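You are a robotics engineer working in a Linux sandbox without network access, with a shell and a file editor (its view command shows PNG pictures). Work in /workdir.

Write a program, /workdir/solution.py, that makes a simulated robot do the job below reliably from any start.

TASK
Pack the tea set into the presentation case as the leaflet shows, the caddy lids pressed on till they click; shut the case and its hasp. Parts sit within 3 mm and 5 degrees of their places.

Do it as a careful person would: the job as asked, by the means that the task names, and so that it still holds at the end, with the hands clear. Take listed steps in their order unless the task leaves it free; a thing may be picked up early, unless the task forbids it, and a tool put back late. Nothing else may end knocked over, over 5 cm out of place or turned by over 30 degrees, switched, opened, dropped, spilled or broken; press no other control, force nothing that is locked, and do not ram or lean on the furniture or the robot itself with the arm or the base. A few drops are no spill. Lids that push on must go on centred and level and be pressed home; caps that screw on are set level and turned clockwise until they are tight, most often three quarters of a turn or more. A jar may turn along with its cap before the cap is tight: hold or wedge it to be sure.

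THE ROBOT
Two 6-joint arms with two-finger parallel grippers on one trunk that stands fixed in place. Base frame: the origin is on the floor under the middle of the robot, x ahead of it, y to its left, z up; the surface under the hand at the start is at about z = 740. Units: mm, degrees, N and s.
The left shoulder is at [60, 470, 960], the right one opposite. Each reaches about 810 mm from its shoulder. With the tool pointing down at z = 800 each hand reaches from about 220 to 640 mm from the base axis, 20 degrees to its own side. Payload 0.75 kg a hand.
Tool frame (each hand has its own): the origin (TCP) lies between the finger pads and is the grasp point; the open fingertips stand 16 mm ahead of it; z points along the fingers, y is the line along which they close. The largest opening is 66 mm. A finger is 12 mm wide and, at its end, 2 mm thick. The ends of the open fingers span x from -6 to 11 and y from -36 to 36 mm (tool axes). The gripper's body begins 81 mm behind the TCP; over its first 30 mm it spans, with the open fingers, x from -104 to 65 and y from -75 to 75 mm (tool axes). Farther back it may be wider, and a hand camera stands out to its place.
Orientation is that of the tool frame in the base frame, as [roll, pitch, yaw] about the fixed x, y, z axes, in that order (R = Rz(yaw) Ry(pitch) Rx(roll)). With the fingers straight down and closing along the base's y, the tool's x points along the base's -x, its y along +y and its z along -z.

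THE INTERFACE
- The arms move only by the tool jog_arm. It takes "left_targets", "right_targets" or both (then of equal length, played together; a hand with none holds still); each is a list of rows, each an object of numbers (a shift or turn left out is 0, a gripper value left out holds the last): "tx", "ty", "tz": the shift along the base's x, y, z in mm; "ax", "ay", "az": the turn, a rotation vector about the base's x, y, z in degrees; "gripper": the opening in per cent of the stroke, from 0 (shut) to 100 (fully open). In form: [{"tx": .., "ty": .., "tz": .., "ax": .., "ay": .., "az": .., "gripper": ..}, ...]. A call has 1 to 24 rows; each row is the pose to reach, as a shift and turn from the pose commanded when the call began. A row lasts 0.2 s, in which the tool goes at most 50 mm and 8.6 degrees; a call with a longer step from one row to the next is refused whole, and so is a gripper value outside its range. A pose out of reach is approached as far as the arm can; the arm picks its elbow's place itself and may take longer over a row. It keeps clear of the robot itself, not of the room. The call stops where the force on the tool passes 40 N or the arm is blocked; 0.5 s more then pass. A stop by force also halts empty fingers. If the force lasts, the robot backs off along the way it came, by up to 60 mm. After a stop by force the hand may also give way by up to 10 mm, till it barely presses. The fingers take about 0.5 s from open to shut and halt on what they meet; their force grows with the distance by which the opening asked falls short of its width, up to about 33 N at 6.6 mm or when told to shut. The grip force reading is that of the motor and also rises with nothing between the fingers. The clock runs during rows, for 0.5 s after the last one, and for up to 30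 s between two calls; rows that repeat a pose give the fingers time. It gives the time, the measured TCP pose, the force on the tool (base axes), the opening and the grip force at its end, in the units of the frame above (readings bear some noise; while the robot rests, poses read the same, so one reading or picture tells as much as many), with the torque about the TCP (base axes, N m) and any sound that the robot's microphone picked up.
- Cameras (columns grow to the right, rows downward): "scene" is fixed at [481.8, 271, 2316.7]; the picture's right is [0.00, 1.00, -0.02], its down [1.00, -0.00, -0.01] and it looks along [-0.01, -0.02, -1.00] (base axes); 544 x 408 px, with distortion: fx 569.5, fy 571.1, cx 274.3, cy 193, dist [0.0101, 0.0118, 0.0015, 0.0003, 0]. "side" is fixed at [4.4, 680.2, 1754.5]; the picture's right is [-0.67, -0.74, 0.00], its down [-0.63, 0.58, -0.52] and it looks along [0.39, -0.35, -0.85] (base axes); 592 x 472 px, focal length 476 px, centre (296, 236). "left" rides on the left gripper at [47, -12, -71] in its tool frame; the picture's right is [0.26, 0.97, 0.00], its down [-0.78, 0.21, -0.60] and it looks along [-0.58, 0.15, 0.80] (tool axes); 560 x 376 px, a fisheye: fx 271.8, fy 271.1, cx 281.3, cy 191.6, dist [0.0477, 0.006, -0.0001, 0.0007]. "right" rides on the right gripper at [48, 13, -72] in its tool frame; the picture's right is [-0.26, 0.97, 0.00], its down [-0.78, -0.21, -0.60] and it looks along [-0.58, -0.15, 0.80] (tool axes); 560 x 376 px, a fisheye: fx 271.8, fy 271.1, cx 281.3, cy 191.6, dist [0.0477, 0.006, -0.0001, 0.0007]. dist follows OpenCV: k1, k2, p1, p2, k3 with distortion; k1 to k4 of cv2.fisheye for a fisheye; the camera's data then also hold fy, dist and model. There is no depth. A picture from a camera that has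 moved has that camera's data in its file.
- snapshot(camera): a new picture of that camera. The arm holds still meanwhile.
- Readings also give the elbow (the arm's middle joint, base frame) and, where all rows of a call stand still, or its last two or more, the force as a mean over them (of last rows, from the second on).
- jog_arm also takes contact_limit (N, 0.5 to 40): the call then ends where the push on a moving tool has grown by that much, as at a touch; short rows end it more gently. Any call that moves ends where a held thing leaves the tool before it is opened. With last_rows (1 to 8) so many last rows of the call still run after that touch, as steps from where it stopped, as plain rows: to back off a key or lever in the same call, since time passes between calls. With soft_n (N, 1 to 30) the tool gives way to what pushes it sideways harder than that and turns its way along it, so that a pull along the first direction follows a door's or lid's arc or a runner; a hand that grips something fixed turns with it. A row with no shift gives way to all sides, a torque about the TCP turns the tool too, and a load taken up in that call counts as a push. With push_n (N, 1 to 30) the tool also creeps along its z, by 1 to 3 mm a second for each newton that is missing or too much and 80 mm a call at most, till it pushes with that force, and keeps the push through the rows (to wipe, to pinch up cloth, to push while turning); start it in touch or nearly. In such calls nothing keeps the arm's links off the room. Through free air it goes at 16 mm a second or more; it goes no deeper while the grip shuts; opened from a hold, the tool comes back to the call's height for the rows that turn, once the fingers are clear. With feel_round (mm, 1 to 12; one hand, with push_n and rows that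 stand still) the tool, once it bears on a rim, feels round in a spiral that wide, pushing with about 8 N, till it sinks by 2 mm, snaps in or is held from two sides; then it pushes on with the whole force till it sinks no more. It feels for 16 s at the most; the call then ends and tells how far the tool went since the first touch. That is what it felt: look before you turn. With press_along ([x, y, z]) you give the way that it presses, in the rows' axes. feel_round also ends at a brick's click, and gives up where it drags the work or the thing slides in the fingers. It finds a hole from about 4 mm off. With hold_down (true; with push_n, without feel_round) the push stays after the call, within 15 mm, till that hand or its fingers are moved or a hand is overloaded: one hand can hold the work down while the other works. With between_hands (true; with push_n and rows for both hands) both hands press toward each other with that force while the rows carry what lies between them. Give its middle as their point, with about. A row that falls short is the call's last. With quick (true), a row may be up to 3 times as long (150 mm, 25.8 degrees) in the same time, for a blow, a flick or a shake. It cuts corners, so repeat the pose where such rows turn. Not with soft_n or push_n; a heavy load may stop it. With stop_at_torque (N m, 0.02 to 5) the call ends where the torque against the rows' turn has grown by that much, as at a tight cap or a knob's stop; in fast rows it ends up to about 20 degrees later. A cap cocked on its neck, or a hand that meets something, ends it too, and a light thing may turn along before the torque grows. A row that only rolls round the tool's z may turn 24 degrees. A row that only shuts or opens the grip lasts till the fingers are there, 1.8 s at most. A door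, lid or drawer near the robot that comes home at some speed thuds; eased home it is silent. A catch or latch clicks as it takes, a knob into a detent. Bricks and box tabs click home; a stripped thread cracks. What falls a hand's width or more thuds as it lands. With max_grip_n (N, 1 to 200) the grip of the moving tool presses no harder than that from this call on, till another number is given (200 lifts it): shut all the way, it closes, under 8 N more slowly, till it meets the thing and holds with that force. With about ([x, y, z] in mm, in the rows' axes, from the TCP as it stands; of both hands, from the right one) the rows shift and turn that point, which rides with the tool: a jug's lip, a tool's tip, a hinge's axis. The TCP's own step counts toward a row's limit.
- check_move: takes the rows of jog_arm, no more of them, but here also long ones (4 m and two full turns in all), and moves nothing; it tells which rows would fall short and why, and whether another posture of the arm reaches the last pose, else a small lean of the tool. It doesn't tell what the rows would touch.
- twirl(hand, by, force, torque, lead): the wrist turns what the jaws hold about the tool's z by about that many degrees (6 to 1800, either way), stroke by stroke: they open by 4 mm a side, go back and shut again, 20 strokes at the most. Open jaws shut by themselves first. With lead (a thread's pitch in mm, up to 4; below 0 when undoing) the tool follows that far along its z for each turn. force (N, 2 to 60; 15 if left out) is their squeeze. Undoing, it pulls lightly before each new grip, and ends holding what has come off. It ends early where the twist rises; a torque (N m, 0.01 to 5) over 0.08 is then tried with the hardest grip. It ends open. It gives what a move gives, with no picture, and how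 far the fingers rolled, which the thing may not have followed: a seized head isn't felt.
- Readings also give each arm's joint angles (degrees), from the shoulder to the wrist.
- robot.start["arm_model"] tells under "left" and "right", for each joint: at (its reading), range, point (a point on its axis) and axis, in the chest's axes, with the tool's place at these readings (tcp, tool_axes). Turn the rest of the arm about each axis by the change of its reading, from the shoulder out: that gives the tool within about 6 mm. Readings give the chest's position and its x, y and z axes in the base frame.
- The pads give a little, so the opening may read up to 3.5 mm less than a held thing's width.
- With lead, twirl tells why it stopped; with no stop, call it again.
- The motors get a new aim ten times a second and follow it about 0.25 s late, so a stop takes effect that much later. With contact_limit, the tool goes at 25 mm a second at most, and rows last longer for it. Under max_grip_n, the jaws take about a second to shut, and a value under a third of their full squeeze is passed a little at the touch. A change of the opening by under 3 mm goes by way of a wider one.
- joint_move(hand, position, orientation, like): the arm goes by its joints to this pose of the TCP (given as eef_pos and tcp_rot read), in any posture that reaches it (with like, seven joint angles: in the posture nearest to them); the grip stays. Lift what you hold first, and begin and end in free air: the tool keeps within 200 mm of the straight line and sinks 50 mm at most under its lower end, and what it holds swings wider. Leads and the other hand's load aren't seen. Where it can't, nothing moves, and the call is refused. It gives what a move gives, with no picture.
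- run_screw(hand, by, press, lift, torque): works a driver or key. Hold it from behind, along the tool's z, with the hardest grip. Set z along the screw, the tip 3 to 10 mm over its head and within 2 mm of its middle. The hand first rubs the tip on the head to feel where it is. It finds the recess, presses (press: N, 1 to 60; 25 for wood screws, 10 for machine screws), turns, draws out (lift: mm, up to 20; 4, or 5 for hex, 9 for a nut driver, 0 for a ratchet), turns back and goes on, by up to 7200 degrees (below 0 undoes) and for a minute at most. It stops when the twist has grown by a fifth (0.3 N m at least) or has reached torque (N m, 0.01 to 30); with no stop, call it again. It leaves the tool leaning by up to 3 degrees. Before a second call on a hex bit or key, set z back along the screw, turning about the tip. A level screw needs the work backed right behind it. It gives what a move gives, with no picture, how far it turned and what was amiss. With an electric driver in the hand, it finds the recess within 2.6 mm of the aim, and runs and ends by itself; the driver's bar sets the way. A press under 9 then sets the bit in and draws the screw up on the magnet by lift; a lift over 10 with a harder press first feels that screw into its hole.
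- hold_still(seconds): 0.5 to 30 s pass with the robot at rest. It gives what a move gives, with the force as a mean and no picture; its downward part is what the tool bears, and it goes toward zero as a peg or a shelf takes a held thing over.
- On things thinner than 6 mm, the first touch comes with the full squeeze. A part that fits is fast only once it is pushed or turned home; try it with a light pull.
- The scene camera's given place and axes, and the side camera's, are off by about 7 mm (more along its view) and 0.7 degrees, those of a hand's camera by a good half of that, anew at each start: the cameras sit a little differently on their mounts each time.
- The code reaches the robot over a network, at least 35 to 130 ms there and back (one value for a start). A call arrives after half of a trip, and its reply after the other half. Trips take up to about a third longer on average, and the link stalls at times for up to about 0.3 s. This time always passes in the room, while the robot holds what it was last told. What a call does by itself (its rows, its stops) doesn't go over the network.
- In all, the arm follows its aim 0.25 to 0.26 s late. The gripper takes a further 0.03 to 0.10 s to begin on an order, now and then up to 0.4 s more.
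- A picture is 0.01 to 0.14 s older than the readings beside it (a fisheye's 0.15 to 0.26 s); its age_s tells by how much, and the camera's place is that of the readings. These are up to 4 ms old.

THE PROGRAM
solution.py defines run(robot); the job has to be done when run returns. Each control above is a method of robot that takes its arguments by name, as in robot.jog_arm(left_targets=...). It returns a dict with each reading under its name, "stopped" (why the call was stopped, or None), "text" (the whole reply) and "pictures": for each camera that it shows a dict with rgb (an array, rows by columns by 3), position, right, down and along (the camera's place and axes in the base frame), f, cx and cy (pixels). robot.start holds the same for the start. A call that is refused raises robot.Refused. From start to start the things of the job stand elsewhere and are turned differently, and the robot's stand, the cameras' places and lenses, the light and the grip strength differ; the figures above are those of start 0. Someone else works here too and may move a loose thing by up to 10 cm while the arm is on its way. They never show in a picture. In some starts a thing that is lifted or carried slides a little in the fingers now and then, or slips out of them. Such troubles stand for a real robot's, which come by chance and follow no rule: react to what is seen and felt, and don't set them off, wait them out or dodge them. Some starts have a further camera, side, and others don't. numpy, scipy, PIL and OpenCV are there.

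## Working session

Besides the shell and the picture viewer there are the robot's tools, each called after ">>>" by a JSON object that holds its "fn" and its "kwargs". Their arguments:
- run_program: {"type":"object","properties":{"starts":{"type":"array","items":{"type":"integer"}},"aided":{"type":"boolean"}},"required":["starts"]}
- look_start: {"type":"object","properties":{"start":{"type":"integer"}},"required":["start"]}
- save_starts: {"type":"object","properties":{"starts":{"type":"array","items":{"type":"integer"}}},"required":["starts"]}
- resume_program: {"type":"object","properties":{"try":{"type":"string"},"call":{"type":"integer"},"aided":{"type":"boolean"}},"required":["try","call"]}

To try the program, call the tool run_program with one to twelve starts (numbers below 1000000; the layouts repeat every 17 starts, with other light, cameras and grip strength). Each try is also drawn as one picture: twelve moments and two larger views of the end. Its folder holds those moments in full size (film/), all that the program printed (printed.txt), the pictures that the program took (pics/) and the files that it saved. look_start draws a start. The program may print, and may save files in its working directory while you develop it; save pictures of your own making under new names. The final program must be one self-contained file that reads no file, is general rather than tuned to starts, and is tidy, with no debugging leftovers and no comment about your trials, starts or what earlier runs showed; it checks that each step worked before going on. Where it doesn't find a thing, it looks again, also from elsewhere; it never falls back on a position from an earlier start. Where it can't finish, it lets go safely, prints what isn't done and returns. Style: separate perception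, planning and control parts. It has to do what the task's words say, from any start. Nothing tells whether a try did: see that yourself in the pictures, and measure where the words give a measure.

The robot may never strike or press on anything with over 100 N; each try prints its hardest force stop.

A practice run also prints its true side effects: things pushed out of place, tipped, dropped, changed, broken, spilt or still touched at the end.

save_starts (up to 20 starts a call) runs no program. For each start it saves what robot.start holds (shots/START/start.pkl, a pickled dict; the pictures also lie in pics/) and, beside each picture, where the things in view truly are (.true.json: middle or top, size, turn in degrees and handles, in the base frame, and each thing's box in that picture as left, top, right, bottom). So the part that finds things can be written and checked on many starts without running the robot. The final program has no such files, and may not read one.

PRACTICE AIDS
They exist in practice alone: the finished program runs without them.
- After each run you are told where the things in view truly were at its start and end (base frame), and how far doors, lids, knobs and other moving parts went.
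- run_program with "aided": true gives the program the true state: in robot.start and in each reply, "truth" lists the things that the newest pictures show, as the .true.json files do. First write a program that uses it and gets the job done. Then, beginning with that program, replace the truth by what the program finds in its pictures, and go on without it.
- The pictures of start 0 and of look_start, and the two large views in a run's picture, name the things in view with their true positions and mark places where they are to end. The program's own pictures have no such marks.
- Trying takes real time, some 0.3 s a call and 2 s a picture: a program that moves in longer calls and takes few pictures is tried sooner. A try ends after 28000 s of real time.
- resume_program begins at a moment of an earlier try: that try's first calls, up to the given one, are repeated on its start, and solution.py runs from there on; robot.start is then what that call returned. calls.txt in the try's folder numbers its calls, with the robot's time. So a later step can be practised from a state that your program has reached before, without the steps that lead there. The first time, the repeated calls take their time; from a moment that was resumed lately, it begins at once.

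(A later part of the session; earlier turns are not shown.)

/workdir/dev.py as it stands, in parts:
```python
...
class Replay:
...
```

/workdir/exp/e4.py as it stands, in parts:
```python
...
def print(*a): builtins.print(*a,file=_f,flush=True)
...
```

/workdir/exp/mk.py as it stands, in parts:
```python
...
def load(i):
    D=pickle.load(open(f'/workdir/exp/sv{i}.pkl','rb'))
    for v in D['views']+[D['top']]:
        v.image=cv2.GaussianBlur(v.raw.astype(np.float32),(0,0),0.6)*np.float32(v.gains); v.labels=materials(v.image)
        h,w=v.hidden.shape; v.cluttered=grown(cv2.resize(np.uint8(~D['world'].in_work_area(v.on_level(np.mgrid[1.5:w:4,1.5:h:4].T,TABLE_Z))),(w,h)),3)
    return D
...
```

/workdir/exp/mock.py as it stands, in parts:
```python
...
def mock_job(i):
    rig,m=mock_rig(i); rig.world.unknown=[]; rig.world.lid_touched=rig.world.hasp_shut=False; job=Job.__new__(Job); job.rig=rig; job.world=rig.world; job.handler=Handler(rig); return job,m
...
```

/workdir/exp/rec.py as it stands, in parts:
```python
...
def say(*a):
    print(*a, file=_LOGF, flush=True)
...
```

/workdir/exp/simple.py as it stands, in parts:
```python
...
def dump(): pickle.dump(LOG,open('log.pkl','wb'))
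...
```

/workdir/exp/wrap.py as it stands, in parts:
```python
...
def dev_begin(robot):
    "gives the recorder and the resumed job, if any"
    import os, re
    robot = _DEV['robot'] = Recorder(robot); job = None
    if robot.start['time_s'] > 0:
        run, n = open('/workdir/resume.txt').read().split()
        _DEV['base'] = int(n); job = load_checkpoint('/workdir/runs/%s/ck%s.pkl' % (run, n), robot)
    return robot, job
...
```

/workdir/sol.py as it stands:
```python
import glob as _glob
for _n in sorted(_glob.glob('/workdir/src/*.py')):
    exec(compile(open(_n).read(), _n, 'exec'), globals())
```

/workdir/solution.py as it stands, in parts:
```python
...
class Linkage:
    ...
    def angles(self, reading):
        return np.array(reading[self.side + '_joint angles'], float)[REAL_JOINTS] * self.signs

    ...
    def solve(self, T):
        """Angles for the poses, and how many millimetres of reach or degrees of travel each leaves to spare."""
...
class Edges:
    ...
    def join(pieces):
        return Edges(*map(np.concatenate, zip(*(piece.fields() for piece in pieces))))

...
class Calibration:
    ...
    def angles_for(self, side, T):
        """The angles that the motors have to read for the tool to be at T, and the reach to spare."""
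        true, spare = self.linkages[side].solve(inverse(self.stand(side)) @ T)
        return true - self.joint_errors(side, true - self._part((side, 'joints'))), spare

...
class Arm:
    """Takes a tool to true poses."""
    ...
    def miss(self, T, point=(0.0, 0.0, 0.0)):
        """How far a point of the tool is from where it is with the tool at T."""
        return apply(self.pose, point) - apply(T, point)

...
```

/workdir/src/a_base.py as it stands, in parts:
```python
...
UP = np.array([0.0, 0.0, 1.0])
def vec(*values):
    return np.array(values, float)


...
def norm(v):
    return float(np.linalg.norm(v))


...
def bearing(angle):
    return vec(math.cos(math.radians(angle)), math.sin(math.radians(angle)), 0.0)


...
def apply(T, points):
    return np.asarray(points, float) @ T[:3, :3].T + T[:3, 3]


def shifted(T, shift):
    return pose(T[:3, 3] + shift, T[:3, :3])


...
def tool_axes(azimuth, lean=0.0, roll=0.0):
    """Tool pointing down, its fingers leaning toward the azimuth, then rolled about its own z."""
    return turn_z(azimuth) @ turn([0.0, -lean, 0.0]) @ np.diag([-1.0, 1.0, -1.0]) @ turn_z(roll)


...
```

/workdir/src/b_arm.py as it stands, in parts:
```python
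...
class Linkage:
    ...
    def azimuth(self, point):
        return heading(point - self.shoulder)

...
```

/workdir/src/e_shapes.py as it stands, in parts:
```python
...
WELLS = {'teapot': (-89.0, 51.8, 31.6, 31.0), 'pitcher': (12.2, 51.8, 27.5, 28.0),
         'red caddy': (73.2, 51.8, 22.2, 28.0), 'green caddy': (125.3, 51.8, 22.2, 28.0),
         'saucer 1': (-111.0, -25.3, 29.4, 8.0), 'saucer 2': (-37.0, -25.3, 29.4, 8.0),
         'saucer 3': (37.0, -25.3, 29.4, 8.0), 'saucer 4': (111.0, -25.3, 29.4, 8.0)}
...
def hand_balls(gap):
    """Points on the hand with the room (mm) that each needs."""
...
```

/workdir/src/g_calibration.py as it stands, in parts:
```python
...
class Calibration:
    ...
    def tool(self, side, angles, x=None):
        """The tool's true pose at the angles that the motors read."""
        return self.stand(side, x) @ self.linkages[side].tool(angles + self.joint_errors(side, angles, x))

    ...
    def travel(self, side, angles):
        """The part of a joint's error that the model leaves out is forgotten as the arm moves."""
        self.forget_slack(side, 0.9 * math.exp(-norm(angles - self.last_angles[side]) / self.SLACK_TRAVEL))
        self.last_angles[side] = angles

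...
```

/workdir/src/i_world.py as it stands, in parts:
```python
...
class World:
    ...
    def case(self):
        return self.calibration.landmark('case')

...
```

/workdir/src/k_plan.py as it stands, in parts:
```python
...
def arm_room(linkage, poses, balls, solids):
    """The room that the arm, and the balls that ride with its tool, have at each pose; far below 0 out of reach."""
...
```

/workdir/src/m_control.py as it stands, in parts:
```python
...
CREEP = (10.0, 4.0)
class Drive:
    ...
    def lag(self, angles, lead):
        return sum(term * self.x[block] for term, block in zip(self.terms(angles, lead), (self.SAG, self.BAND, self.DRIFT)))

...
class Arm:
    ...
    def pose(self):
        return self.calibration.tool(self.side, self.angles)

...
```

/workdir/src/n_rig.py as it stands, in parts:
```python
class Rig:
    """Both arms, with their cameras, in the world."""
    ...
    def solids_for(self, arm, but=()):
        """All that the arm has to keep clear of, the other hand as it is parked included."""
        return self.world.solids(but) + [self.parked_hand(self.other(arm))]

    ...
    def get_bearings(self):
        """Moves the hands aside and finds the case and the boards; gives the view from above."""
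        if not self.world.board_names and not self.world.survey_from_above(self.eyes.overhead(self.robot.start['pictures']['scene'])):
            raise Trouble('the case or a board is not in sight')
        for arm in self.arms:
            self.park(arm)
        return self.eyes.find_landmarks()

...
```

```bash
cd /workdir && cat > exp/fl.py <<'EOF'
"replays a run with its own solution.py, saving every follow: fl.py run upto"
import runpy
from dev import *
run=sys.argv[1]; upto=int(sys.argv[2])
os.makedirs('/tmp/rp'+run,exist_ok=True); os.chdir('/tmp/rp'+run)
G={'__name__':'x'}; exec(compile(open(f'/workdir/runs/{run}/solution.py').read(),'s','exec'),G)
G['checkpoint']=lambda *a:None
class Rec:
    pass
R=Replay(run); Arm=G['Arm']; f0=Arm.follow; out=[]; s0=Arm.send
def send(s,commands,**k):
    s._aims=s.linkage.solve(np.array(commands))[0]; s._c0=s.linkage.solve(s.drive.command)[0]
    b=s.angles.copy(); r=s0(s,commands,**k)
    if not getattr(s,'_in',0): out.append(dict(n=R.n,side=s.side,kind='send',begin=b,end=s.angles.copy(),c0=s._c0,aims=s._aims,gap=s.gap))
    return r
def follow(s,path,pace=(36.,7.),free=True,rest=1,**k):
    b=s.angles.copy(); goal=s.calibration.angles_for(s.side,path[-1])[0]; s._in=1; x0=s.drive.x.copy(); m0=s.miss(path[-1])
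    try: r=f0(s,path,pace,free,rest,**k)
    finally: s._in=0
    out.append(dict(n=R.n,side=s.side,kind='follow',begin=b,goal=goal,end=s.angles.copy(),c0=s._c0,aims=s._aims,free=free,x=x0,m0=m0,miss=s.miss(path[-1]),load=s.load and s.load.shape.name,caller=sys._getframe(1).f_code.co_name))
    if R.n>=upto: raise StopIteration
    return r
Arm.follow=follow; Arm.send=send
G['Recorder']=lambda r:r
try: G['run'](R)
except (StopIteration,RuntimeError) as e: print('ended',R.n)
pickle.dump(out,open(f'/workdir/exp/fl_{run}.pkl','wb'))
EOF
(./py exp/fl.py 021_start14 330 & (./py exp/fl.py 021_start9 150; ./py exp/fl.py 021_start6 175); wait) 2>&1 | tail -5
cat > exp/t4.py <<'EOF'
from dev import *
O=pickle.load(open(f'exp/fl_{sys.argv[1]}.pkl','rb'))
f=lambda v,p=2:' '.join('%6.*f'%(p,x) for x in v)
for o in O:
    if int(sys.argv[2])<=o['n']<=int(sys.argv[3]):
        if o['kind']=='send': print(o['n'],'send  moved',f(o['end']-o['begin'])); continue
        print('%3d %-8s'%(o['n'],o['caller'][:8]),'want',f((o['goal']-o['begin'])[:5]),'| dcmd',f((o['aims'][-1]-o['c0'])[:5]),'| err',f((o['end']-o['goal'])[:5]),'| lag',f((o['aims'][-1]-o['end'])[:5]),'|',f(o['miss'],1))
EOF
./py exp/t4.py 021_start14 39 128
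```

```text
ended 331
packing the teapot: the teapot has slipped out of the fingers
packing the teapot: the teapot is not where it was
packing the infuser: the infuser is not where it was
ended 175
 39 reach_in want   1.41   5.78   1.81   1.87  -7.42 | dcmd   1.63   5.87   1.70   1.66  -7.20 | err  -0.53  -0.16   0.13   0.29   0.45 | lag   0.61   0.11  -0.07  -0.18  -0.70 |   -1.9   -0.7    0.5
 40 settle   want   0.55   0.16  -0.12  -0.29  -0.42 | dcmd   0.18   0.06  -0.81  -0.28  -0.06 | err  -0.17  -0.09  -0.10   0.23   0.32 | lag   0.28   0.11  -0.62  -0.29  -0.63 |    0.1   -0.1    0.8
 41 reach_in want   1.41   6.28   1.35   3.00  -7.64 | dcmd   1.30   6.23   2.10   3.40  -7.42 | err  -0.16   0.02  -0.06   0.05   0.17 | lag   0.29   0.03   0.18   0.05  -0.53 |   -0.1   -0.5    0.1
42 send  moved   0.07   0.12  -0.01   0.00  -0.04   0.14
 43 take     want   0.00  -5.10  -0.78  -2.54   5.61 | dcmd  -0.16  -5.89  -1.62  -2.69   6.10 | err  -0.01   0.24  -0.32  -0.28   0.53 | lag   0.04  -1.11  -0.34   0.21  -0.51 |   -0.1   -0.2   -0.0
 45 _go      want -18.89  59.82 -113.67 -19.20  40.80 | dcmd -19.03  60.74 -114.38 -19.35  41.46 | err  -0.12   0.75  -1.15   0.12   0.70 | lag   0.02  -0.94   0.10  -0.06  -0.56 |   -0.6   -0.9   -1.9
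 47 line_up  want   0.24  -0.93   3.76  -0.11  -2.96 | dcmd   0.28  -3.09   5.00  -0.12  -3.42 | err  -0.21  -0.33   1.33   0.11  -0.84 | lag   0.33  -1.94  -1.63  -0.23   0.69 |   -2.4   -0.2   -3.7
 49 line_up  want   0.25   0.58  -0.91  -0.19   0.11 | dcmd  -0.00   2.09  -0.19  -0.07  -0.46 | err  -0.21   0.69  -0.91   0.12   0.23 | lag   0.33  -0.98  -0.31  -0.23   0.02 |   -0.4   -2.0   -2.5
 50 settle   want   0.20  -0.69   0.90  -0.13  -0.25 | dcmd  -0.00  -2.07   0.97  -0.02  -0.42 | err  -0.20   0.63  -0.13   0.19  -0.26 | lag   0.31  -2.95  -0.18  -0.31   0.15 |   -1.1   -1.0   -6.0
 51 settle   want   0.19  -0.62   0.13  -0.19   0.25 | dcmd  -0.00   0.01   0.05  -0.01   0.41 | err  -0.09   0.53  -0.15  -0.09   0.07 | lag   0.21  -2.85  -0.09  -0.03   0.23 |   -1.6   -0.3   -5.0
 52 settle   want   0.09  -0.53   0.15   0.09  -0.08 | dcmd   0.02  -0.37  -0.00   0.18  -0.37 | err  -0.06   0.05   0.37   0.01  -0.20 | lag   0.19  -2.73  -0.63   0.05   0.16 |   -1.1    0.1   -2.6
 53 settle   want   0.06  -0.05  -0.37  -0.01   0.19 | dcmd  -0.02   0.35  -0.93  -0.10   0.36 | err  -0.06   0.01   0.25  -0.02  -0.24 | lag   0.17  -2.37  -1.38  -0.01   0.53 |   -0.6   -0.4   -1.5
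 54 settle   want   0.05  -0.01  -0.25   0.02   0.23 | dcmd  -0.01   0.57  -0.10   0.03  -0.01 | err  -0.09  -0.11   0.33   0.11  -0.44 | lag   0.19  -1.70  -1.53  -0.11   0.72 |    0.0   -0.7   -0.5
 55 lower    want   0.09   0.56   0.60  -0.13  -0.95 | dcmd   0.02   1.72   1.68  -0.12  -1.62 | err   0.00  -0.51   1.69  -0.12  -0.99 | lag   0.13  -0.05  -2.09   0.03   1.00 |   -1.8    1.1   -3.5
 56 lower    want  -0.01   2.16  -0.05   0.06  -2.30 | dcmd  -0.13   1.68   0.96   0.09  -3.30 | err   0.00  -0.47   0.06   0.14  -0.23 | lag   0.01  -0.06  -1.15  -0.09   0.23 |    1.8   -0.8    4.8
 57 lower    want  -0.00   0.62   0.01  -0.15  -0.01 | dcmd   0.00   0.19   0.44  -0.15  -0.10 | err   0.04  -0.56  -0.12   0.04  -0.02 | lag  -0.02   0.07  -0.60  -0.14   0.16 |    2.1   -1.0    6.8
58 send  moved   0.15  -0.10   0.20  -0.03  -0.19  -0.04
 59 back_off want   0.32  -7.90   3.87   0.01   4.05 | dcmd   0.61 -10.67   4.29   0.11   4.04 | err  -0.03  -0.38   0.35   0.05  -0.63 | lag   0.16  -2.22  -0.74  -0.05   0.97 |    1.1   -1.0    2.5
 62 _go      want  41.85 -38.70  71.47   3.06 -21.75 | dcmd  41.77 -38.09  72.01   3.22 -22.71 | err   0.17  -0.04  -0.34  -0.41   0.24 | lag  -0.04  -1.46  -0.03   0.48  -0.25 |    1.0    0.4    1.6
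 64 reach_in want  -0.11   4.43   2.28   0.13  -6.64 | dcmd  -0.20   5.74   2.31  -0.12  -6.63 | err   0.13  -0.13  -0.04   0.10   0.35 | lag  -0.25   0.07  -0.02   0.12  -0.55 |   -0.6    0.5    1.1
 65 reach_in want  -0.07   3.58   0.65  -0.03  -4.41 | dcmd   0.06   3.52   0.64  -0.12  -4.16 | err   0.01  -0.03   0.09   0.14   0.11 | lag  -0.13   0.05  -0.14  -0.10  -0.40 |   -1.0    0.0   -0.1
66 send  moved  -0.02   0.17  -0.04  -0.15  -0.03  -0.02
 67 take     want   0.00  -3.32  -0.55   0.01   3.88 | dcmd   0.10  -4.59  -1.32   0.04   4.34 | err  -0.01   0.14  -0.43   0.18   0.48 | lag  -0.00  -1.54  -0.44  -0.11  -0.39 |    1.0    0.3    0.8
 69 _go      want -67.11  19.54 -35.22  -0.11  15.40 | dcmd -67.22  21.04 -35.01  -0.04  15.51 | err  -0.04   0.46  -0.11   0.16   0.01 | lag  -0.08  -0.50  -0.12  -0.20  -0.29 |   -0.7    0.3   -3.5
 71 line_up  want   0.15   1.27   0.51   0.08  -1.97 | dcmd   0.35   1.38   0.49   0.30  -2.04 | err   0.24   0.06   0.01  -0.00   0.14 | lag  -0.14  -0.43  -0.19   0.09  -0.37 |    1.7    1.7   -0.4
 72 lower    want  -0.26   0.37   0.06  -0.00  -0.65 | dcmd  -0.25   0.41  -0.01  -0.09  -0.55 | err   0.31  -0.14   0.02  -0.00   0.44 | lag  -0.43  -0.24  -0.29   0.00  -0.69 |    1.9    2.3    1.2
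73 send  moved   0.05  -0.00   0.01  -0.23  -0.01   0.27
 74 back_off want   0.02  -5.65  -2.55   0.02   8.22 | dcmd   0.52  -7.57  -3.30  -0.20   9.04 | err   0.03   0.07  -0.46   0.03   0.28 | lag  -0.03  -2.22  -0.59  -0.01  -0.14 |    1.1   -1.0    1.8
 76 _go      want  55.16 -50.04  48.52   0.20   1.39 | dcmd  55.29 -49.08  49.16   0.23   1.41 | err  -0.36  -0.29   0.20   0.10   0.16 | lag   0.44  -0.88  -0.31  -0.01  -0.07 |   -2.4   -0.8    0.8
 77 _go      want  62.35  42.51 -31.15   9.74 -29.92 | dcmd  62.72  43.06 -32.07   9.86 -30.22 | err   0.01  -0.05   0.04  -0.05  -0.10 | lag   0.08  -0.64  -0.88   0.29  -0.09 |    0.1    0.1    0.3
 79 reach_in want   0.46   4.60  -1.41   0.18  -3.32 | dcmd   0.41   4.75  -1.71   0.11  -3.16 | err  -0.36  -0.05   0.11   0.43  -0.01 | lag   0.46  -0.60  -0.94  -0.20  -0.17 |    2.4   -1.4    0.3
 80 settle   want   0.38   0.07  -0.10  -0.38   0.02 | dcmd   0.10   0.06  -0.05  -0.26   0.19 | err  -0.15   0.06  -0.00  -0.41  -0.10 | lag   0.30  -0.70  -0.85   0.40   0.06 |    2.2   -0.9   -0.5
 81 settle   want   0.16  -0.06   0.01   0.43   0.10 | dcmd   0.02  -1.47   0.55   0.26   0.10 | err  -0.12   0.01   0.03   0.20   0.01 | lag   0.29  -2.13  -0.33  -0.01   0.04 |    0.6   -0.5   -0.2
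 82 reach_in want   0.48   4.51  -2.33   0.18  -2.23 | dcmd   0.37   5.95  -2.82   0.32  -2.48 | err  -0.02  -0.02  -0.27  -0.18   0.17 | lag   0.19  -0.66  -0.56   0.34  -0.39 |    1.1    0.9    1.5
 83 settle   want   0.03   0.03   0.28   0.20  -0.17 | dcmd  -0.07  -0.47   1.06   0.03  -0.05 | err  -0.03  -0.07   0.11  -0.14  -0.19 | lag   0.12  -1.08   0.09   0.30  -0.07 |    0.6   -0.2    0.3
84 send  moved  -0.02   0.01   0.01   0.01  -0.02  -0.03
 85 take     want   0.00  -2.71  -0.41  -0.77   3.07 | dcmd  -0.10  -3.91  -1.28  -0.93   3.17 | err   0.01   0.08  -0.27   0.06  -0.20 | lag   0.03  -2.37  -0.51   0.06   0.24 |    0.9    2.0    1.0
 86 _go      want -22.91  20.98 -47.45  -5.62  26.13 | dcmd -23.03  22.53 -46.83  -5.54  25.66 | err  -0.38  -0.91   1.75   0.13  -0.77 | lag   0.30   0.09  -1.64   0.01   0.54 |    0.8   -4.9    0.2
 88 line_up  want   0.30   1.21  -0.14   0.03  -1.12 | dcmd   0.12   0.83  -0.30   0.27  -1.41 | err  -0.08   0.05  -0.07  -0.06   0.22 | lag   0.22  -0.75  -0.92   0.22  -0.44 |    0.3   -1.3   -0.3
 90 line_up  want   0.12  -0.09   1.15   0.03  -1.31 | dcmd   0.02  -1.79   1.49   0.01  -0.86 | err  -0.06  -0.20   0.08  -0.11   0.14 | lag   0.21  -2.50  -0.10   0.26  -0.43 |    0.4   -1.0    1.7
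 91 settle   want   0.06   0.22  -0.08   0.11  -0.16 | dcmd   0.00   2.02  -0.96   0.02  -0.06 | err  -0.08   0.06  -0.30   0.25  -0.05 | lag   0.22  -0.76  -0.67  -0.07  -0.29 |    1.1    0.6    1.4
 92 settle   want   0.09  -0.05   0.29  -0.25   0.04 | dcmd   0.02  -1.62   1.00  -0.18   0.20 | err   0.10   0.07  -0.38  -0.21   0.53 | lag   0.05  -2.38   0.40   0.23  -0.64 |   -0.6    0.2    1.1
 93 settle   want  -0.10  -0.06   0.38   0.21  -0.55 | dcmd  -0.26  -0.07   0.13   0.13  -0.22 | err  -0.03   0.05  -0.05   0.15   0.20 | lag  -0.08  -2.43   0.17  -0.01  -0.50 |   -0.5   -0.3   -0.4
 94 settle   want   0.03  -0.04   0.05  -0.15  -0.21 | dcmd   0.19   0.19  -0.16  -0.08  -0.06 | err  -0.00  -0.00   0.00  -0.01   0.06 | lag   0.08  -2.19  -0.04   0.06  -0.40 |   -0.1   -0.2   -0.0
 95 lower    want   0.01   0.64   0.59   0.06  -1.30 | dcmd  -0.04   2.13   0.76   0.09  -1.24 | err   0.01   0.25   0.63  -0.11  -0.02 | lag   0.02  -0.96  -0.50   0.21  -0.33 |   -2.3   -2.4   -6.7
 96 lower    want  -0.00   1.50   0.32   0.23  -2.68 | dcmd  -0.01   1.74   0.95   0.13  -2.69 | err  -0.04  -0.21  -0.10   0.01   0.47 | lag   0.06  -0.51   0.23   0.09  -0.82 |   -0.2   -0.6    2.5
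97 send  moved   0.17   0.27  -0.34  -0.11  -0.37   0.12
 98 back_off want  -0.38 -10.55   9.22   0.09   1.35 | dcmd  -0.37 -12.26   8.77  -0.00   1.72 | err   0.13   0.15   0.03  -0.13  -0.29 | lag  -0.24  -2.63   0.09   0.25   0.21 |   -0.2    1.0   -1.4
101 _go      want -40.40 -63.31  71.44  -4.10  11.62 | dcmd -40.32 -61.49  70.99  -4.26  11.96 | err  -0.19   0.42  -0.38   0.01   0.30 | lag   0.06  -1.47   0.51   0.00  -0.12 |    1.0   -1.2    0.1
102 _go      want -17.60  20.17   4.40 -28.99 -26.52 | dcmd -18.08  21.06   4.53 -29.16 -26.74 | err   0.14  -0.10  -0.28   0.48   0.16 | lag  -0.19   0.10   0.10  -0.65  -0.44 |    2.0    0.8    1.3
104 reach_in want  -3.06   7.71   0.91  -6.01  -8.31 | dcmd  -2.96   7.80   0.79  -5.95  -8.16 | err   0.13  -0.03   0.39  -0.22  -0.41 | lag  -0.24   0.08  -0.39  -0.14   0.12 |   -0.5    1.6   -1.1
105 settle   want  -0.15   0.04  -0.39   0.22   0.40 | dcmd  -0.04  -0.30  -0.90   0.30   0.49 | err   0.03  -0.07  -0.16   0.37  -0.11 | lag  -0.16  -0.20  -0.71  -0.46   0.29 |    1.7    0.2    0.7
106 settle   want  -0.03   0.07   0.16  -0.37   0.11 | dcmd   0.05   0.31   0.75  -0.28   0.02 | err   0.02   0.24  -0.10  -0.05   0.24 | lag  -0.10  -0.20  -0.04  -0.31  -0.03 |   -0.7   -0.0   -1.0
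107 reach_in want  -0.93   2.45  -0.02  -2.33  -2.65 | dcmd  -0.97   2.58  -0.52  -2.35  -2.81 | err   0.37   0.18   0.01  -0.12   0.24 | lag  -0.51  -0.25  -0.55  -0.21  -0.43 |    0.1    1.8   -1.0
108 settle   want  -0.38  -0.18  -0.02   0.12  -0.24 | dcmd  -0.06  -1.35   0.01   0.19  -0.06 | err   0.36   0.13   0.04  -0.14   0.16 | lag  -0.54  -1.55  -0.56  -0.02  -0.42 |    0.3    1.7   -0.8
109 settle   want  -0.36  -0.13  -0.04   0.14  -0.16 | dcmd   0.00   0.00  -0.10   0.00  -0.03 | err   0.17  -0.02  -0.12   0.08  -0.17 | lag  -0.34  -1.39  -0.50  -0.24  -0.12 |    2.1    0.4    0.4
110 send  moved  -0.15  -0.14  -0.11   0.29  -0.10  -0.28
111 take     want   0.00  -4.10  -0.53   3.91   3.84 | dcmd   0.13  -4.23  -0.99   4.25   3.99 | err   0.02   0.05  -0.39   0.42  -0.02 | lag  -0.08  -1.42  -0.46  -0.62   0.15 |    2.6   -0.5    0.9
112 _go      want -11.27  37.02 -77.67  35.57  24.17 | dcmd -11.37  38.17 -78.44  36.25  24.45 | err   0.06   0.34  -0.60  -0.35   0.45 | lag  -0.24  -0.60  -0.63   0.41  -0.02 |    0.2   -0.5   -0.5
114 line_up  want   0.12  -0.15   3.21   0.38  -4.17 | dcmd   0.43  -2.20   4.03   0.20  -4.55 | err  -0.10  -0.26   0.31   0.21   0.31 | lag   0.20  -2.19  -0.58  -0.02  -0.34 |   -1.6    1.2    0.4
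116 line_up  want   0.04   0.77  -0.41   0.09  -0.58 | dcmd  -0.11   2.50  -0.56   0.22  -0.72 | err  -0.02  -0.34   0.15   0.05  -0.19 | lag   0.08   0.07  -1.30   0.07   0.05 |    0.5   -0.4    3.0
117 settle   want   0.01   0.34  -0.16  -0.04   0.20 | dcmd  -0.08   0.16  -0.07  -0.11   0.41 | err   0.02   0.07   0.06  -0.15   0.09 | lag  -0.02  -0.17  -1.26   0.16   0.16 |   -0.6    0.4   -1.3
118 settle   want  -0.03  -0.07  -0.06   0.16  -0.09 | dcmd  -0.08  -2.04   0.02   0.12  -0.36 | err   0.02   0.05  -0.31   0.12   0.11 | lag  -0.09  -2.19  -0.88  -0.01  -0.21 |    1.1   -0.1    1.3
119 settle   want  -0.03  -0.05   0.30  -0.11  -0.11 | dcmd  -0.00   0.32   0.71  -0.16   0.01 | err   0.05  -0.03   0.22   0.07   0.06 | lag  -0.11  -1.80  -0.69  -0.12  -0.16 |   -0.4    1.4   -1.1
120 settle   want  -0.06   0.03  -0.23  -0.06  -0.06 | dcmd  -0.05   1.15  -0.83   0.02   0.03 | err   0.05  -0.03  -0.30   0.03   0.08 | lag  -0.15  -0.66  -0.97  -0.07  -0.15 |    1.3   -0.3    2.1
121 settle   want  -0.05   0.03   0.30  -0.02  -0.08 | dcmd  -0.00  -0.06   0.81   0.05  -0.03 | err   0.04  -0.04   0.20  -0.07  -0.11 | lag  -0.14  -0.70  -0.66   0.07   0.02 |   -0.2    0.5   -0.7
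122 lower    want  -0.04   0.70   0.39   0.13  -1.14 | dcmd   0.01   1.26   0.53   0.15  -1.22 | err   0.03   0.18   0.00  -0.01   0.58 | lag  -0.11  -0.33  -0.51   0.10  -0.64 |   -1.5    1.9   -2.7
123 lower    want  -0.03   1.83   1.14   0.17  -3.74 | dcmd   0.01   2.01   1.16   0.17  -3.15 | err   0.04  -0.33  -0.41   0.01   0.61 | lag  -0.11   0.18  -0.09   0.08  -0.66 |    1.0   -0.1    5.4
124 lower    want  -0.05   0.50   0.47   0.01  -0.84 | dcmd  -0.03   0.17   0.06  -0.03  -0.23 | err   0.03  -0.44  -0.41   0.02   0.63 | lag  -0.12   0.29  -0.08   0.02  -0.68 |    1.1   -0.3    6.7
125 send  moved   0.02   0.03  -0.05  -0.14   0.01   0.11
126 back_off want  -0.34  -9.67   7.06   0.02   2.64 | dcmd  -0.33 -12.07   6.58  -0.09   3.63 | err   0.05   0.19  -0.53  -0.00   0.52 | lag  -0.18  -2.34   0.02   0.05  -0.22 |    0.7    0.2    0.6
128 _go      want   1.01   0.96  -1.25  -3.04   0.79 | dcmd   1.32   2.97  -2.10  -3.18   0.98 | err   0.05  -0.02   0.28  -0.12  -0.21 | lag   0.06  -0.24  -1.27   0.04   0.33 |   -0.0    0.7   -1.4
```

```bash
cd /workdir && cat > exp/e14.py <<'EOF'

def run(robot):
    robot, job = dev_begin(robot)
    rig = Rig(robot); rig.get_bearings(); world = rig.world
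    rng = np.random.default_rng(int(abs(world.case[0, 3]) * 10)); out = []
    foot = vec(3, 0, 40)
    for arm, names in zip(rig.arms, (('teapot', 'saucer 2', 'pitcher', 'saucer 1'), ('red caddy', 'saucer 3', 'green caddy', 'saucer 4'))):
        for name in names:
            p = apply(world.case, [*WELLS[name][:2], 85.0])
            for lean in (0, 10, 20, 30):
                T = pose(p, tool_axes(arm.linkage.azimuth(p) + rng.uniform(-25, 25), lean))
                if arm_room(arm.linkage, [T, shifted(T, UP * 17), shifted(T, -UP * 10)], hand_balls(40), rig.solids_for(arm)).min() > 4 and arm.linkage.solve(shifted(T, UP * 17))[1] > 8: break
            else: continue
            for variant in (0, 1, 2):
                away = shifted(T, UP * 50 + bearing(arm.linkage.azimuth(p) + 180 + rng.uniform(-50, 50)) * 70)
                if variant == 0: rig.travel(arm, away, 40.0)
                arm.follow([away, away, shifted(T, UP * 17)], rest=2)
                E = []
                def rec(T): E.append(np.r_[arm.miss(T, foot), arm.angles - arm.calibration.angles_for(arm.side, T)[0]])
                G = lambda T: arm.calibration.angles_for(arm.side, T)[0]
                if variant == 0:
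                    arm.follow([shifted(T, UP * 5)], CREEP, rest=2); rec(shifted(T, UP * 5))
                    arm.follow([T], CREEP, rest=2); rec(T)
                    for _ in range(3):
                        if norm(arm.miss(T, foot) * vec(1, 1, .5)) > 0.7: arm.follow([T], rest=2)
                        rec(T)
                    arm.follow([shifted(T, -UP * 5)], (4., 4.), free=False, rest=2); rec(shifted(T, -UP * 5))
                else:
                    goal, beyond = G(T), G(shifted(T, -UP * 5))
                    signs = np.where(beyond >= goal, 1.0, -1.0)
                    run_up = signs * vec(0.5, 0.9, 0.7, 0.7, 0.7, 0.7)
                    aim = goal + arm.drive.lag(goal, signs); back = goal - run_up + arm.drive.lag(goal, -signs)
                    for _ in range(4):
                        rows = [back, back] + ([aim - 0.6 * run_up, aim - 0.3 * run_up] if variant == 1 else [aim - k * run_up for k in (1, .8, .6, .4, .2)]) + [aim] * 3
                        arm.send(list(arm.linkage.tool(np.array(rows)))); rec(T)
                        e = arm.angles - goal; aim = aim - e; back = back - e
                    E.append(E[-1])
                    step = beyond - arm.angles; step = np.where(step * signs > 0, step, 0.0); aim = aim + e
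                    arm.send(list(arm.linkage.tool(np.array([aim + step / 2] + [aim + step] * 3)))); rec(shifted(T, -UP * 5))
                out.append((arm.side, name, variant, np.array(E)))
                say(arm.side, name, lean, variant, ' | '.join('%4.1f %4.1f %4.1f' % tuple(e[:3]) for e in E))
    _pickle.dump(out, open('out.pkl', 'wb'))
EOF
./build exp/rec.py exp/wrap.py exp/e14.py; cat > exp/smoke.py <<'EOF'
"runs a dev script's run() on the mock"
import sys; script=sys.argv[1]; sys.argv+=['v']
from mock import *
job,m=mock_job(int(sys.argv[2])); import pickle as _pickle
G.update(dev_begin=lambda r:(m,job),_pickle=_pickle); G['Rig']=lambda r:job.rig; G['Job']=lambda r:job
exec(open(script).read(),G); os.chdir('/tmp'); G['run'](m); print('calls',m.n)
EOF
./py exp/smoke.py exp/e14.py 14 | tail -5
```

```text
3220 solution.py
right green caddy 20 2 -0.0 -0.0 -0.0 | -0.0 -0.0 -0.0 | -0.0 -0.0 -0.0 | -0.0 -0.0 -0.0 | -0.0 -0.0 -0.0 | -0.0 -0.0 -0.0
right saucer 4 0 0 -0.0 -0.0 -0.0 | -0.0 -0.0 -0.0 | -0.0 -0.0 -0.0 | -0.0 -0.0 -0.0 | -0.0 -0.0 -0.0 | -0.0 -0.0 -0.0
right saucer 4 0 1 -0.0 -0.0 -0.0 | -0.0 -0.0 -0.0 | -0.0 -0.0 -0.0 | -0.0 -0.0 -0.0 | -0.0 -0.0 -0.0 | -0.0 -0.0 -0.0
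right saucer 4 0 2 -0.0 -0.0 -0.0 | -0.0 -0.0 -0.0 | -0.0 -0.0 -0.0 | -0.0 -0.0 -0.0 | -0.0 -0.0 -0.0 | -0.0 -0.0 -0.0
calls 120
```

>>> {"fn": "run_program", "kwargs": {"starts": [14,13], "aided": true}}

```text
start 14: the program ran to its end; ended at 286 s after 140 calls; force stops 0; side effects: none; picture: runs/022_start14/film.png
truly, at the start (base frame, mm): presentation case middle [486.0, -34.0, 762.0], turned -88.0 degrees; teapot middle [296.0, 421.0, 773.0], turned 49.0 degrees; infuser middle [318.0, 242.0, 764.0], turned -132.0 degrees; teapot lid middle [288.0, 86.0, 752.0], turned -108.0 degrees; pitcher middle [437.0, 485.0, 765.0], turned 157.0 degrees; tea sieve middle [466.0, 205.0, 757.0], turned 142.0 degrees; red caddy middle [549.0, 483.0, 769.0], turned -168.0 degrees; green caddy middle [497.0, 354.0, 777.0], turned 160.0 degrees; bamboo saucer middle [327.0, -331.0, 755.0], turned 77.0 degrees; flowered cup middle [343.0, -515.0, 759.0], turned 157.0 degrees; bamboo saucer middle [298.0, -55.0, 747.0], turned 22.0 degrees; flowered cup middle [651.0, -343.0, 759.0], turned 151.0 degrees; bamboo saucer middle [523.0, -337.0, 755.0], turned 1.0 degrees; flowered cup middle [683.0, -260.0, 757.0], turned 97.0 degrees; bamboo saucer middle [474.0, -493.0, 753.0], turned 175.0 degrees; flowered cup middle [417.0, -346.0, 765.0], turned 160.0 degrees
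truly, at the end (base frame, mm): presentation case middle [486.0, -34.0, 762.0], turned -88.0 degrees; teapot middle [296.0, 421.0, 773.0], turned 49.0 degrees; infuser middle [318.0, 242.0, 764.0], turned -132.0 degrees; teapot lid middle [288.0, 86.0, 752.0], turned -108.0 degrees; pitcher middle [437.0, 485.0, 765.0], turned 157.0 degrees; tea sieve middle [466.0, 205.0, 757.0], turned 142.0 degrees; red caddy middle [549.0, 483.0, 769.0], turned -168.0 degrees; green caddy middle [497.0, 354.0, 777.0], turned 160.0 degrees; bamboo saucer middle [327.0, -331.0, 755.0], turned 77.0 degrees; flowered cup middle [343.0, -515.0, 759.0], turned 157.0 degrees; bamboo saucer middle [298.0, -55.0, 747.0], turned 22.0 degrees; flowered cup middle [651.0, -343.0, 759.0], turned 151.0 degrees; bamboo saucer middle [523.0, -337.0, 755.0], turned 1.0 degrees; flowered cup middle [683.0, -260.0, 757.0], turned 97.0 degrees; bamboo saucer middle [474.0, -493.0, 753.0], turned 175.0 degrees; flowered cup middle [417.0, -346.0, 765.0], turned 160.0 degrees

start 13: the program ran to its end; ended at 306 s after 155 calls; force stops 0; side effects: none; picture: runs/022_start13/film.png
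truly, at the start (base frame, mm): presentation case middle [471.0, 70.0, 762.0], turned -90.0 degrees; teapot middle [311.0, 467.0, 773.0], turned -153.0 degrees; infuser middle [422.0, 374.0, 764.0], turned -137.0 degrees; teapot lid middle [270.0, 375.0, 752.0], turned 99.0 degrees; pitcher middle [591.0, 316.0, 773.0], turned -70.0 degrees; tea sieve middle [501.0, 313.0, 757.0], turned -9.0 degrees; red caddy middle [312.0, 143.0, 769.0], turned 26.0 degrees; green caddy middle [560.0, 575.0, 769.0], turned 66.0 degrees; bamboo saucer middle [306.0, 62.0, 747.0], turned -72.0 degrees; flowered cup middle [437.0, -179.0, 765.0], turned -13.0 degrees; bamboo saucer middle [294.0, -288.0, 755.0], turned -62.0 degrees; flowered cup middle [357.0, -400.0, 765.0], turned -144.0 degrees; bamboo saucer middle [579.0, -360.0, 755.0], turned 161.0 degrees; flowered cup middle [700.0, -104.0, 757.0], turned -117.0 degrees; bamboo saucer middle [732.0, -213.0, 747.0], turned -118.0 degrees; flowered cup middle [459.0, -262.0, 765.0], turned 46.0 degrees
truly, at the end (base frame, mm): presentation case middle [471.0, 70.0, 762.0], turned -90.0 degrees; teapot middle [311.0, 467.0, 773.0], turned -153.0 degrees; infuser middle [422.0, 374.0, 764.0], turned -137.0 degrees; teapot lid middle [270.0, 375.0, 752.0], turned 99.0 degrees; pitcher middle [591.0, 316.0, 773.0], turned -70.0 degrees; tea sieve middle [501.0, 313.0, 757.0], turned -9.0 degrees; red caddy middle [312.0, 143.0, 769.0], turned 26.0 degrees; green caddy middle [560.0, 575.0, 769.0], turned 66.0 degrees; bamboo saucer middle [306.0, 62.0, 747.0], turned -72.0 degrees; flowered cup middle [437.0, -179.0, 765.0], turned -13.0 degrees; bamboo saucer middle [294.0, -288.0, 755.0], turned -62.0 degrees; flowered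 cup middle [357.0, -400.0, 765.0], turned -144.0 degrees; bamboo saucer middle [579.0, -360.0, 755.0], turned 161.0 degrees; flowered cup middle [700.0, -104.0, 757.0], turned -117.0 degrees; bamboo saucer middle [732.0, -213.0, 747.0], turned -118.0 degrees; flowered cup middle [459.0, -262.0, 765.0], turned 46.0 degrees
```

```bash
cd /workdir; cat runs/022_start14/log.txt runs/022_start13/log.txt | grep -v "case seen" | cut -c1-150
```

```text
left teapot 20 0 -2.0  0.7 -1.6 |  0.9  0.9 -0.5 | -0.4 -0.4  2.4 | -0.7 -1.0  0.6 | -0.8 -1.2 -0.5 |  0.1 -1.2 -0.8
left teapot 20 1 -1.3  2.4 -2.0 | -0.2 -1.2 -1.1 |  2.5 -1.8  2.1 | -1.5 -0.4 -0.7 | -1.5 -0.4 -0.7 | -0.5  0.6 -2.0
left teapot 20 2 -1.9 -1.5 -2.6 |  0.8  0.5  2.5 | -0.7  0.4 -0.4 | -0.4  0.1 -3.6 | -0.4  0.1 -3.6 |  0.4 -0.6  0.4
left saucer 2 10 0  3.1 -1.9  8.7 | -0.9  1.4 -2.7 |  0.9 -1.2  2.8 |  0.2  0.5 -1.9 |  0.6 -0.4  0.7 |  0.7 -0.5 -1.5
left saucer 2 10 1 -1.0 -0.5 -2.1 |  1.6  0.1  3.3 | -0.4 -1.8 -1.4 | -1.0  0.2  1.4 | -1.0  0.2  1.4 | -0.4  0.8 -0.0
left saucer 2 10 2 -0.9 -1.0 -1.6 |  0.6 -1.0 -0.4 | -0.1  1.8 -3.1 |  0.0 -1.8  3.3 |  0.0 -1.8  3.3 |  1.1  0.3  2.8
left saucer 1 0 0  1.0  0.9  1.4 |  0.6  1.1  0.2 |  0.3  1.6 -0.3 |  1.1 -0.1  0.8 |  1.2 -0.1  0.9 | -0.1  1.5 -2.2
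left saucer 1 0 1 -0.1 -1.6  0.7 | -0.8 -0.9  0.0 | -1.5  0.8  0.3 | -0.2 -0.8 -0.3 | -0.2 -0.8 -0.3 | -0.5  2.5 -3.3
left saucer 1 0 2 -2.1 -0.6 -0.3 |  0.6  0.9 -1.6 |  0.7  0.2 -0.7 |  0.3 -1.1  1.7 |  0.3 -1.1  1.7 |  0.9  1.3 -0.2
right red caddy 20 0 -0.0  0.3 -0.3 | -0.3 -0.0 -1.4 | -0.6  0.0 -0.3 | -0.6  0.0 -0.3 | -0.6  0.0 -0.3 | -0.9 -1.0 -2.6
right red caddy 20 1 -0.8 -3.7 -6.1 |  1.4  2.6  2.3 | -1.6  0.3  0.1 |  0.4  0.9  2.7 |  0.4  0.9  2.7 | -0.0  0.5 -0.1
right red caddy 20 2 -0.4 -2.3 -3.6 | -0.5  0.9 -0.3 |  0.7  0.9  1.5 | -1.0 -0.4 -1.9 | -1.0 -0.4 -1.9 | -0.6 -0.6 -0.3
right saucer 3 0 0 -0.2 -1.6 -3.3 |  0.8 -0.5  1.5 |  1.2  0.6 -0.0 |  0.1  0.3  3.6 |  0.0 -1.0  0.0 | -0.4 -0.1 -0.3
right saucer 3 0 1 -0.3 -0.9 -1.8 | -0.7  1.1  1.9 |  1.2 -0.5 -2.8 |  0.5 -0.8  3.7 |  0.5 -0.8  3.7 | -1.2 -0.7 -3.1
right saucer 3 0 2 -1.6 -3.0 -4.0 | -0.6  0.7 -1.1 |  2.1  2.5  2.7 | -1.0 -0.4 -0.3 | -1.0 -0.4 -0.3 | -3.1  0.1 -3.6
right green caddy 20 0 -1.0  0.1 -2.8 | -1.4 -0.1 -2.6 | -0.1 -0.3 -0.4 | -0.1 -0.3 -0.4 | -0.1 -0.3 -0.4 |  0.7  0.8  2.3
right green caddy 20 1 -1.5 -1.3 -1.5 | -1.3  1.1  1.5 |  0.7  0.3  1.6 |  1.6 -2.3 -2.7 |  1.6 -2.3 -2.7 |  0.8 -0.4 -0.3
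right green caddy 20 2 -0.2 -1.3  1.5 |  0.3  0.6 -0.3 | -0.3 -0.2 -0.6 |  0.2  0.2 -0.5 |  0.2  0.2 -0.5 | -0.8  0.3  1.3
right saucer 4 0 0 -1.0  0.3 -1.9 | -0.9  0.5  0.1 | -0.7 -0.5  0.0 |  0.6  0.4  0.5 | -1.0 -0.1 -1.0 |  0.8  1.1  0.6
right saucer 4 0 1 -0.4  0.4 -2.5 |  2.6 -0.8  1.3 | -1.6  0.9 -1.8 |  0.6 -0.7  0.3 |  0.6 -0.7  0.3 | -2.7 -0.4 -1.9
right saucer 4 0 2  0.4  0.1 -2.0 |  0.0 -0.6 -0.3 |  0.4  0.4  1.4 | -1.0 -0.5 -0.6 | -1.0 -0.5 -0.6 | -4.6 -1.4 -4.8
left teapot 20 0  0.1  1.5 -1.6 |  0.1  1.4 -0.6 |  0.5  0.4 -0.3 |  0.5  0.4 -0.3 |  0.5  0.4 -0.3 |  1.2  0.2  0.8
left teapot 20 1 -0.5 -0.7 -0.4 |  0.3  0.7 -1.5 |  0.5  0.2  1.0 | -1.9  0.5 -2.2 | -1.9  0.5 -2.2 |  0.5 -0.1  1.7
left teapot 20 2 -0.7 -0.2 -1.9 |  0.3 -0.8  1.3 | -0.8  0.9 -0.7 |  0.2  0.0 -1.6 |  0.2  0.0 -1.6 |  0.1  0.1  1.6
left saucer 2 0 0 -1.3 -0.0 -1.2 |  0.9 -2.1 -0.4 | -1.0 -0.1  1.9 | -0.0 -0.6 -0.5 | -0.0 -0.6 -0.5 | -2.9  2.0 -3.3
left saucer 2 0 1 -1.0 -1.1 -0.2 |  0.4 -0.2 -0.4 | -0.7  1.0 -0.7 |  0.4  1.6 -1.0 |  0.4  1.6 -1.0 |  1.4  0.3  0.6
left saucer 2 0 2 -0.8 -1.9 -0.1 | -0.6  0.4 -1.0 |  0.7 -0.1  0.8 |  0.7  1.0 -0.6 |  0.7  1.0 -0.6 |  1.1  1.0  0.1
left pitcher 10 0  0.6 -0.3  0.3 | -1.2  1.3 -3.5 | -1.5  1.4 -3.5 |  0.7 -0.8  1.9 | -0.0 -0.4  1.2 | -1.0  0.8 -5.0
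left pitcher 10 1 -2.8  0.9 -4.1 |  1.5 -1.3  3.8 | -0.8 -0.0 -2.0 | -1.2  0.9 -1.5 | -1.2  0.9 -1.5 | -0.7 -0.4 -5.2
left pitcher 10 2 -4.4  0.2 -4.0 |  2.0 -0.1  1.4 | -0.5 -0.4 -0.1 | -0.6  0.9 -1.6 | -0.6  0.9 -1.6 | -1.3  0.2 -8.3
left saucer 1 0 0  0.3 -0.0  0.1 |  0.3  0.1 -0.3 |  0.3  0.1 -0.3 |  0.3  0.1 -0.3 |  0.3  0.1 -0.3 |  0.4 -0.1  0.2
left saucer 1 0 1 -0.5 -1.3 -0.2 | -0.6 -0.0 -0.7 |  1.4  0.2  1.2 | -0.0  0.5 -0.7 | -0.0  0.5 -0.7 |  0.0  0.8  0.4
left saucer 1 0 2 -0.9 -0.3 -1.2 |  0.8 -0.0  0.1 |  0.1  0.3  0.8 |  0.1 -0.5  0.6 |  0.1 -0.5  0.6 | -0.4  0.3  0.6
right red caddy 30 0  1.1 -0.9 -0.5 |  1.0 -1.6 -1.7 |  0.3 -1.0 -0.1 |  1.0 -0.2  1.4 |  0.8 -0.4  0.7 | -0.7 -2.2 -4.8
right red caddy 30 1  0.7 -1.0  0.2 |  0.1  0.6 -0.3 | -0.7 -0.9 -1.5 |  1.3  0.8  1.4 |  1.3  0.8  1.4 | -3.4 -0.5 -3.6
right red caddy 30 2  0.7 -1.5 -2.0 | -0.2  0.7 -0.3 |  0.4  0.2  2.0 |  0.1 -1.4 -1.7 |  0.1 -1.4 -1.7 | -0.7 -0.4 -0.9
right saucer 3 20 0  1.2 -1.8 -0.7 |  1.6 -1.4 -0.2 |  1.9 -1.0  2.8 |  1.9  0.1  1.0 |  0.8 -0.5  1.5 |  1.0 -0.0  1.9
right saucer 3 20 1  1.7 -0.8  1.0 | -0.6  0.1  0.2 | -0.1 -0.4 -0.5 | -1.5 -2.7 -5.1 | -1.5 -2.7 -5.1 |  1.4  1.7  0.2
right saucer 3 20 2  1.5 -0.6 -0.6 |  0.3 -0.8 -0.4 | -0.8 -0.2 -0.9 |  0.2 -0.4  0.5 |  0.2 -0.4  0.5 |  0.2 -0.2  0.1
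right green caddy 20 0  1.4 -1.3  1.2 |  1.0 -1.1 -0.1 |  1.3 -1.1  1.1 |  1.3 -1.6  1.3 |  1.4 -1.5  1.2 |  0.6 -1.1  0.2
right green caddy 20 1  2.1 -0.5  1.2 |  0.0 -0.3  0.2 | -0.2  0.1  0.1 | -1.3 -1.2 -2.3 | -1.3 -1.2 -2.3 | -2.4 -1.3 -3.7
right green caddy 20 2  1.2 -0.8  1.2 |  0.6 -0.3 -0.3 | -1.9 -1.1 -1.6 | -0.7  0.0 -1.6 | -0.7  0.0 -1.6 | -0.7  1.0 -1.9
right saucer 4 0 0 -0.7 -1.4 -5.3 | -0.0 -0.4  0.3 | -0.0 -0.4  0.3 | -0.0 -0.4  0.3 | -0.0 -0.4  0.3 |  0.7  0.3  3.1
right saucer 4 0 1  1.0 -0.8  1.0 | -0.1  0.7  1.8 | -2.8 -2.4 -3.9 |  2.5  1.1  2.1 |  2.5  1.1  2.1 | -0.7  0.3 -0.9
right saucer 4 0 2  1.3 -1.9  1.2 | -1.4 -0.9 -2.2 |  0.5  0.9 -1.5 |  0.3  0.3  1.5 |  0.3  0.3  1.5 | -1.4 -0.5 -1.5
```

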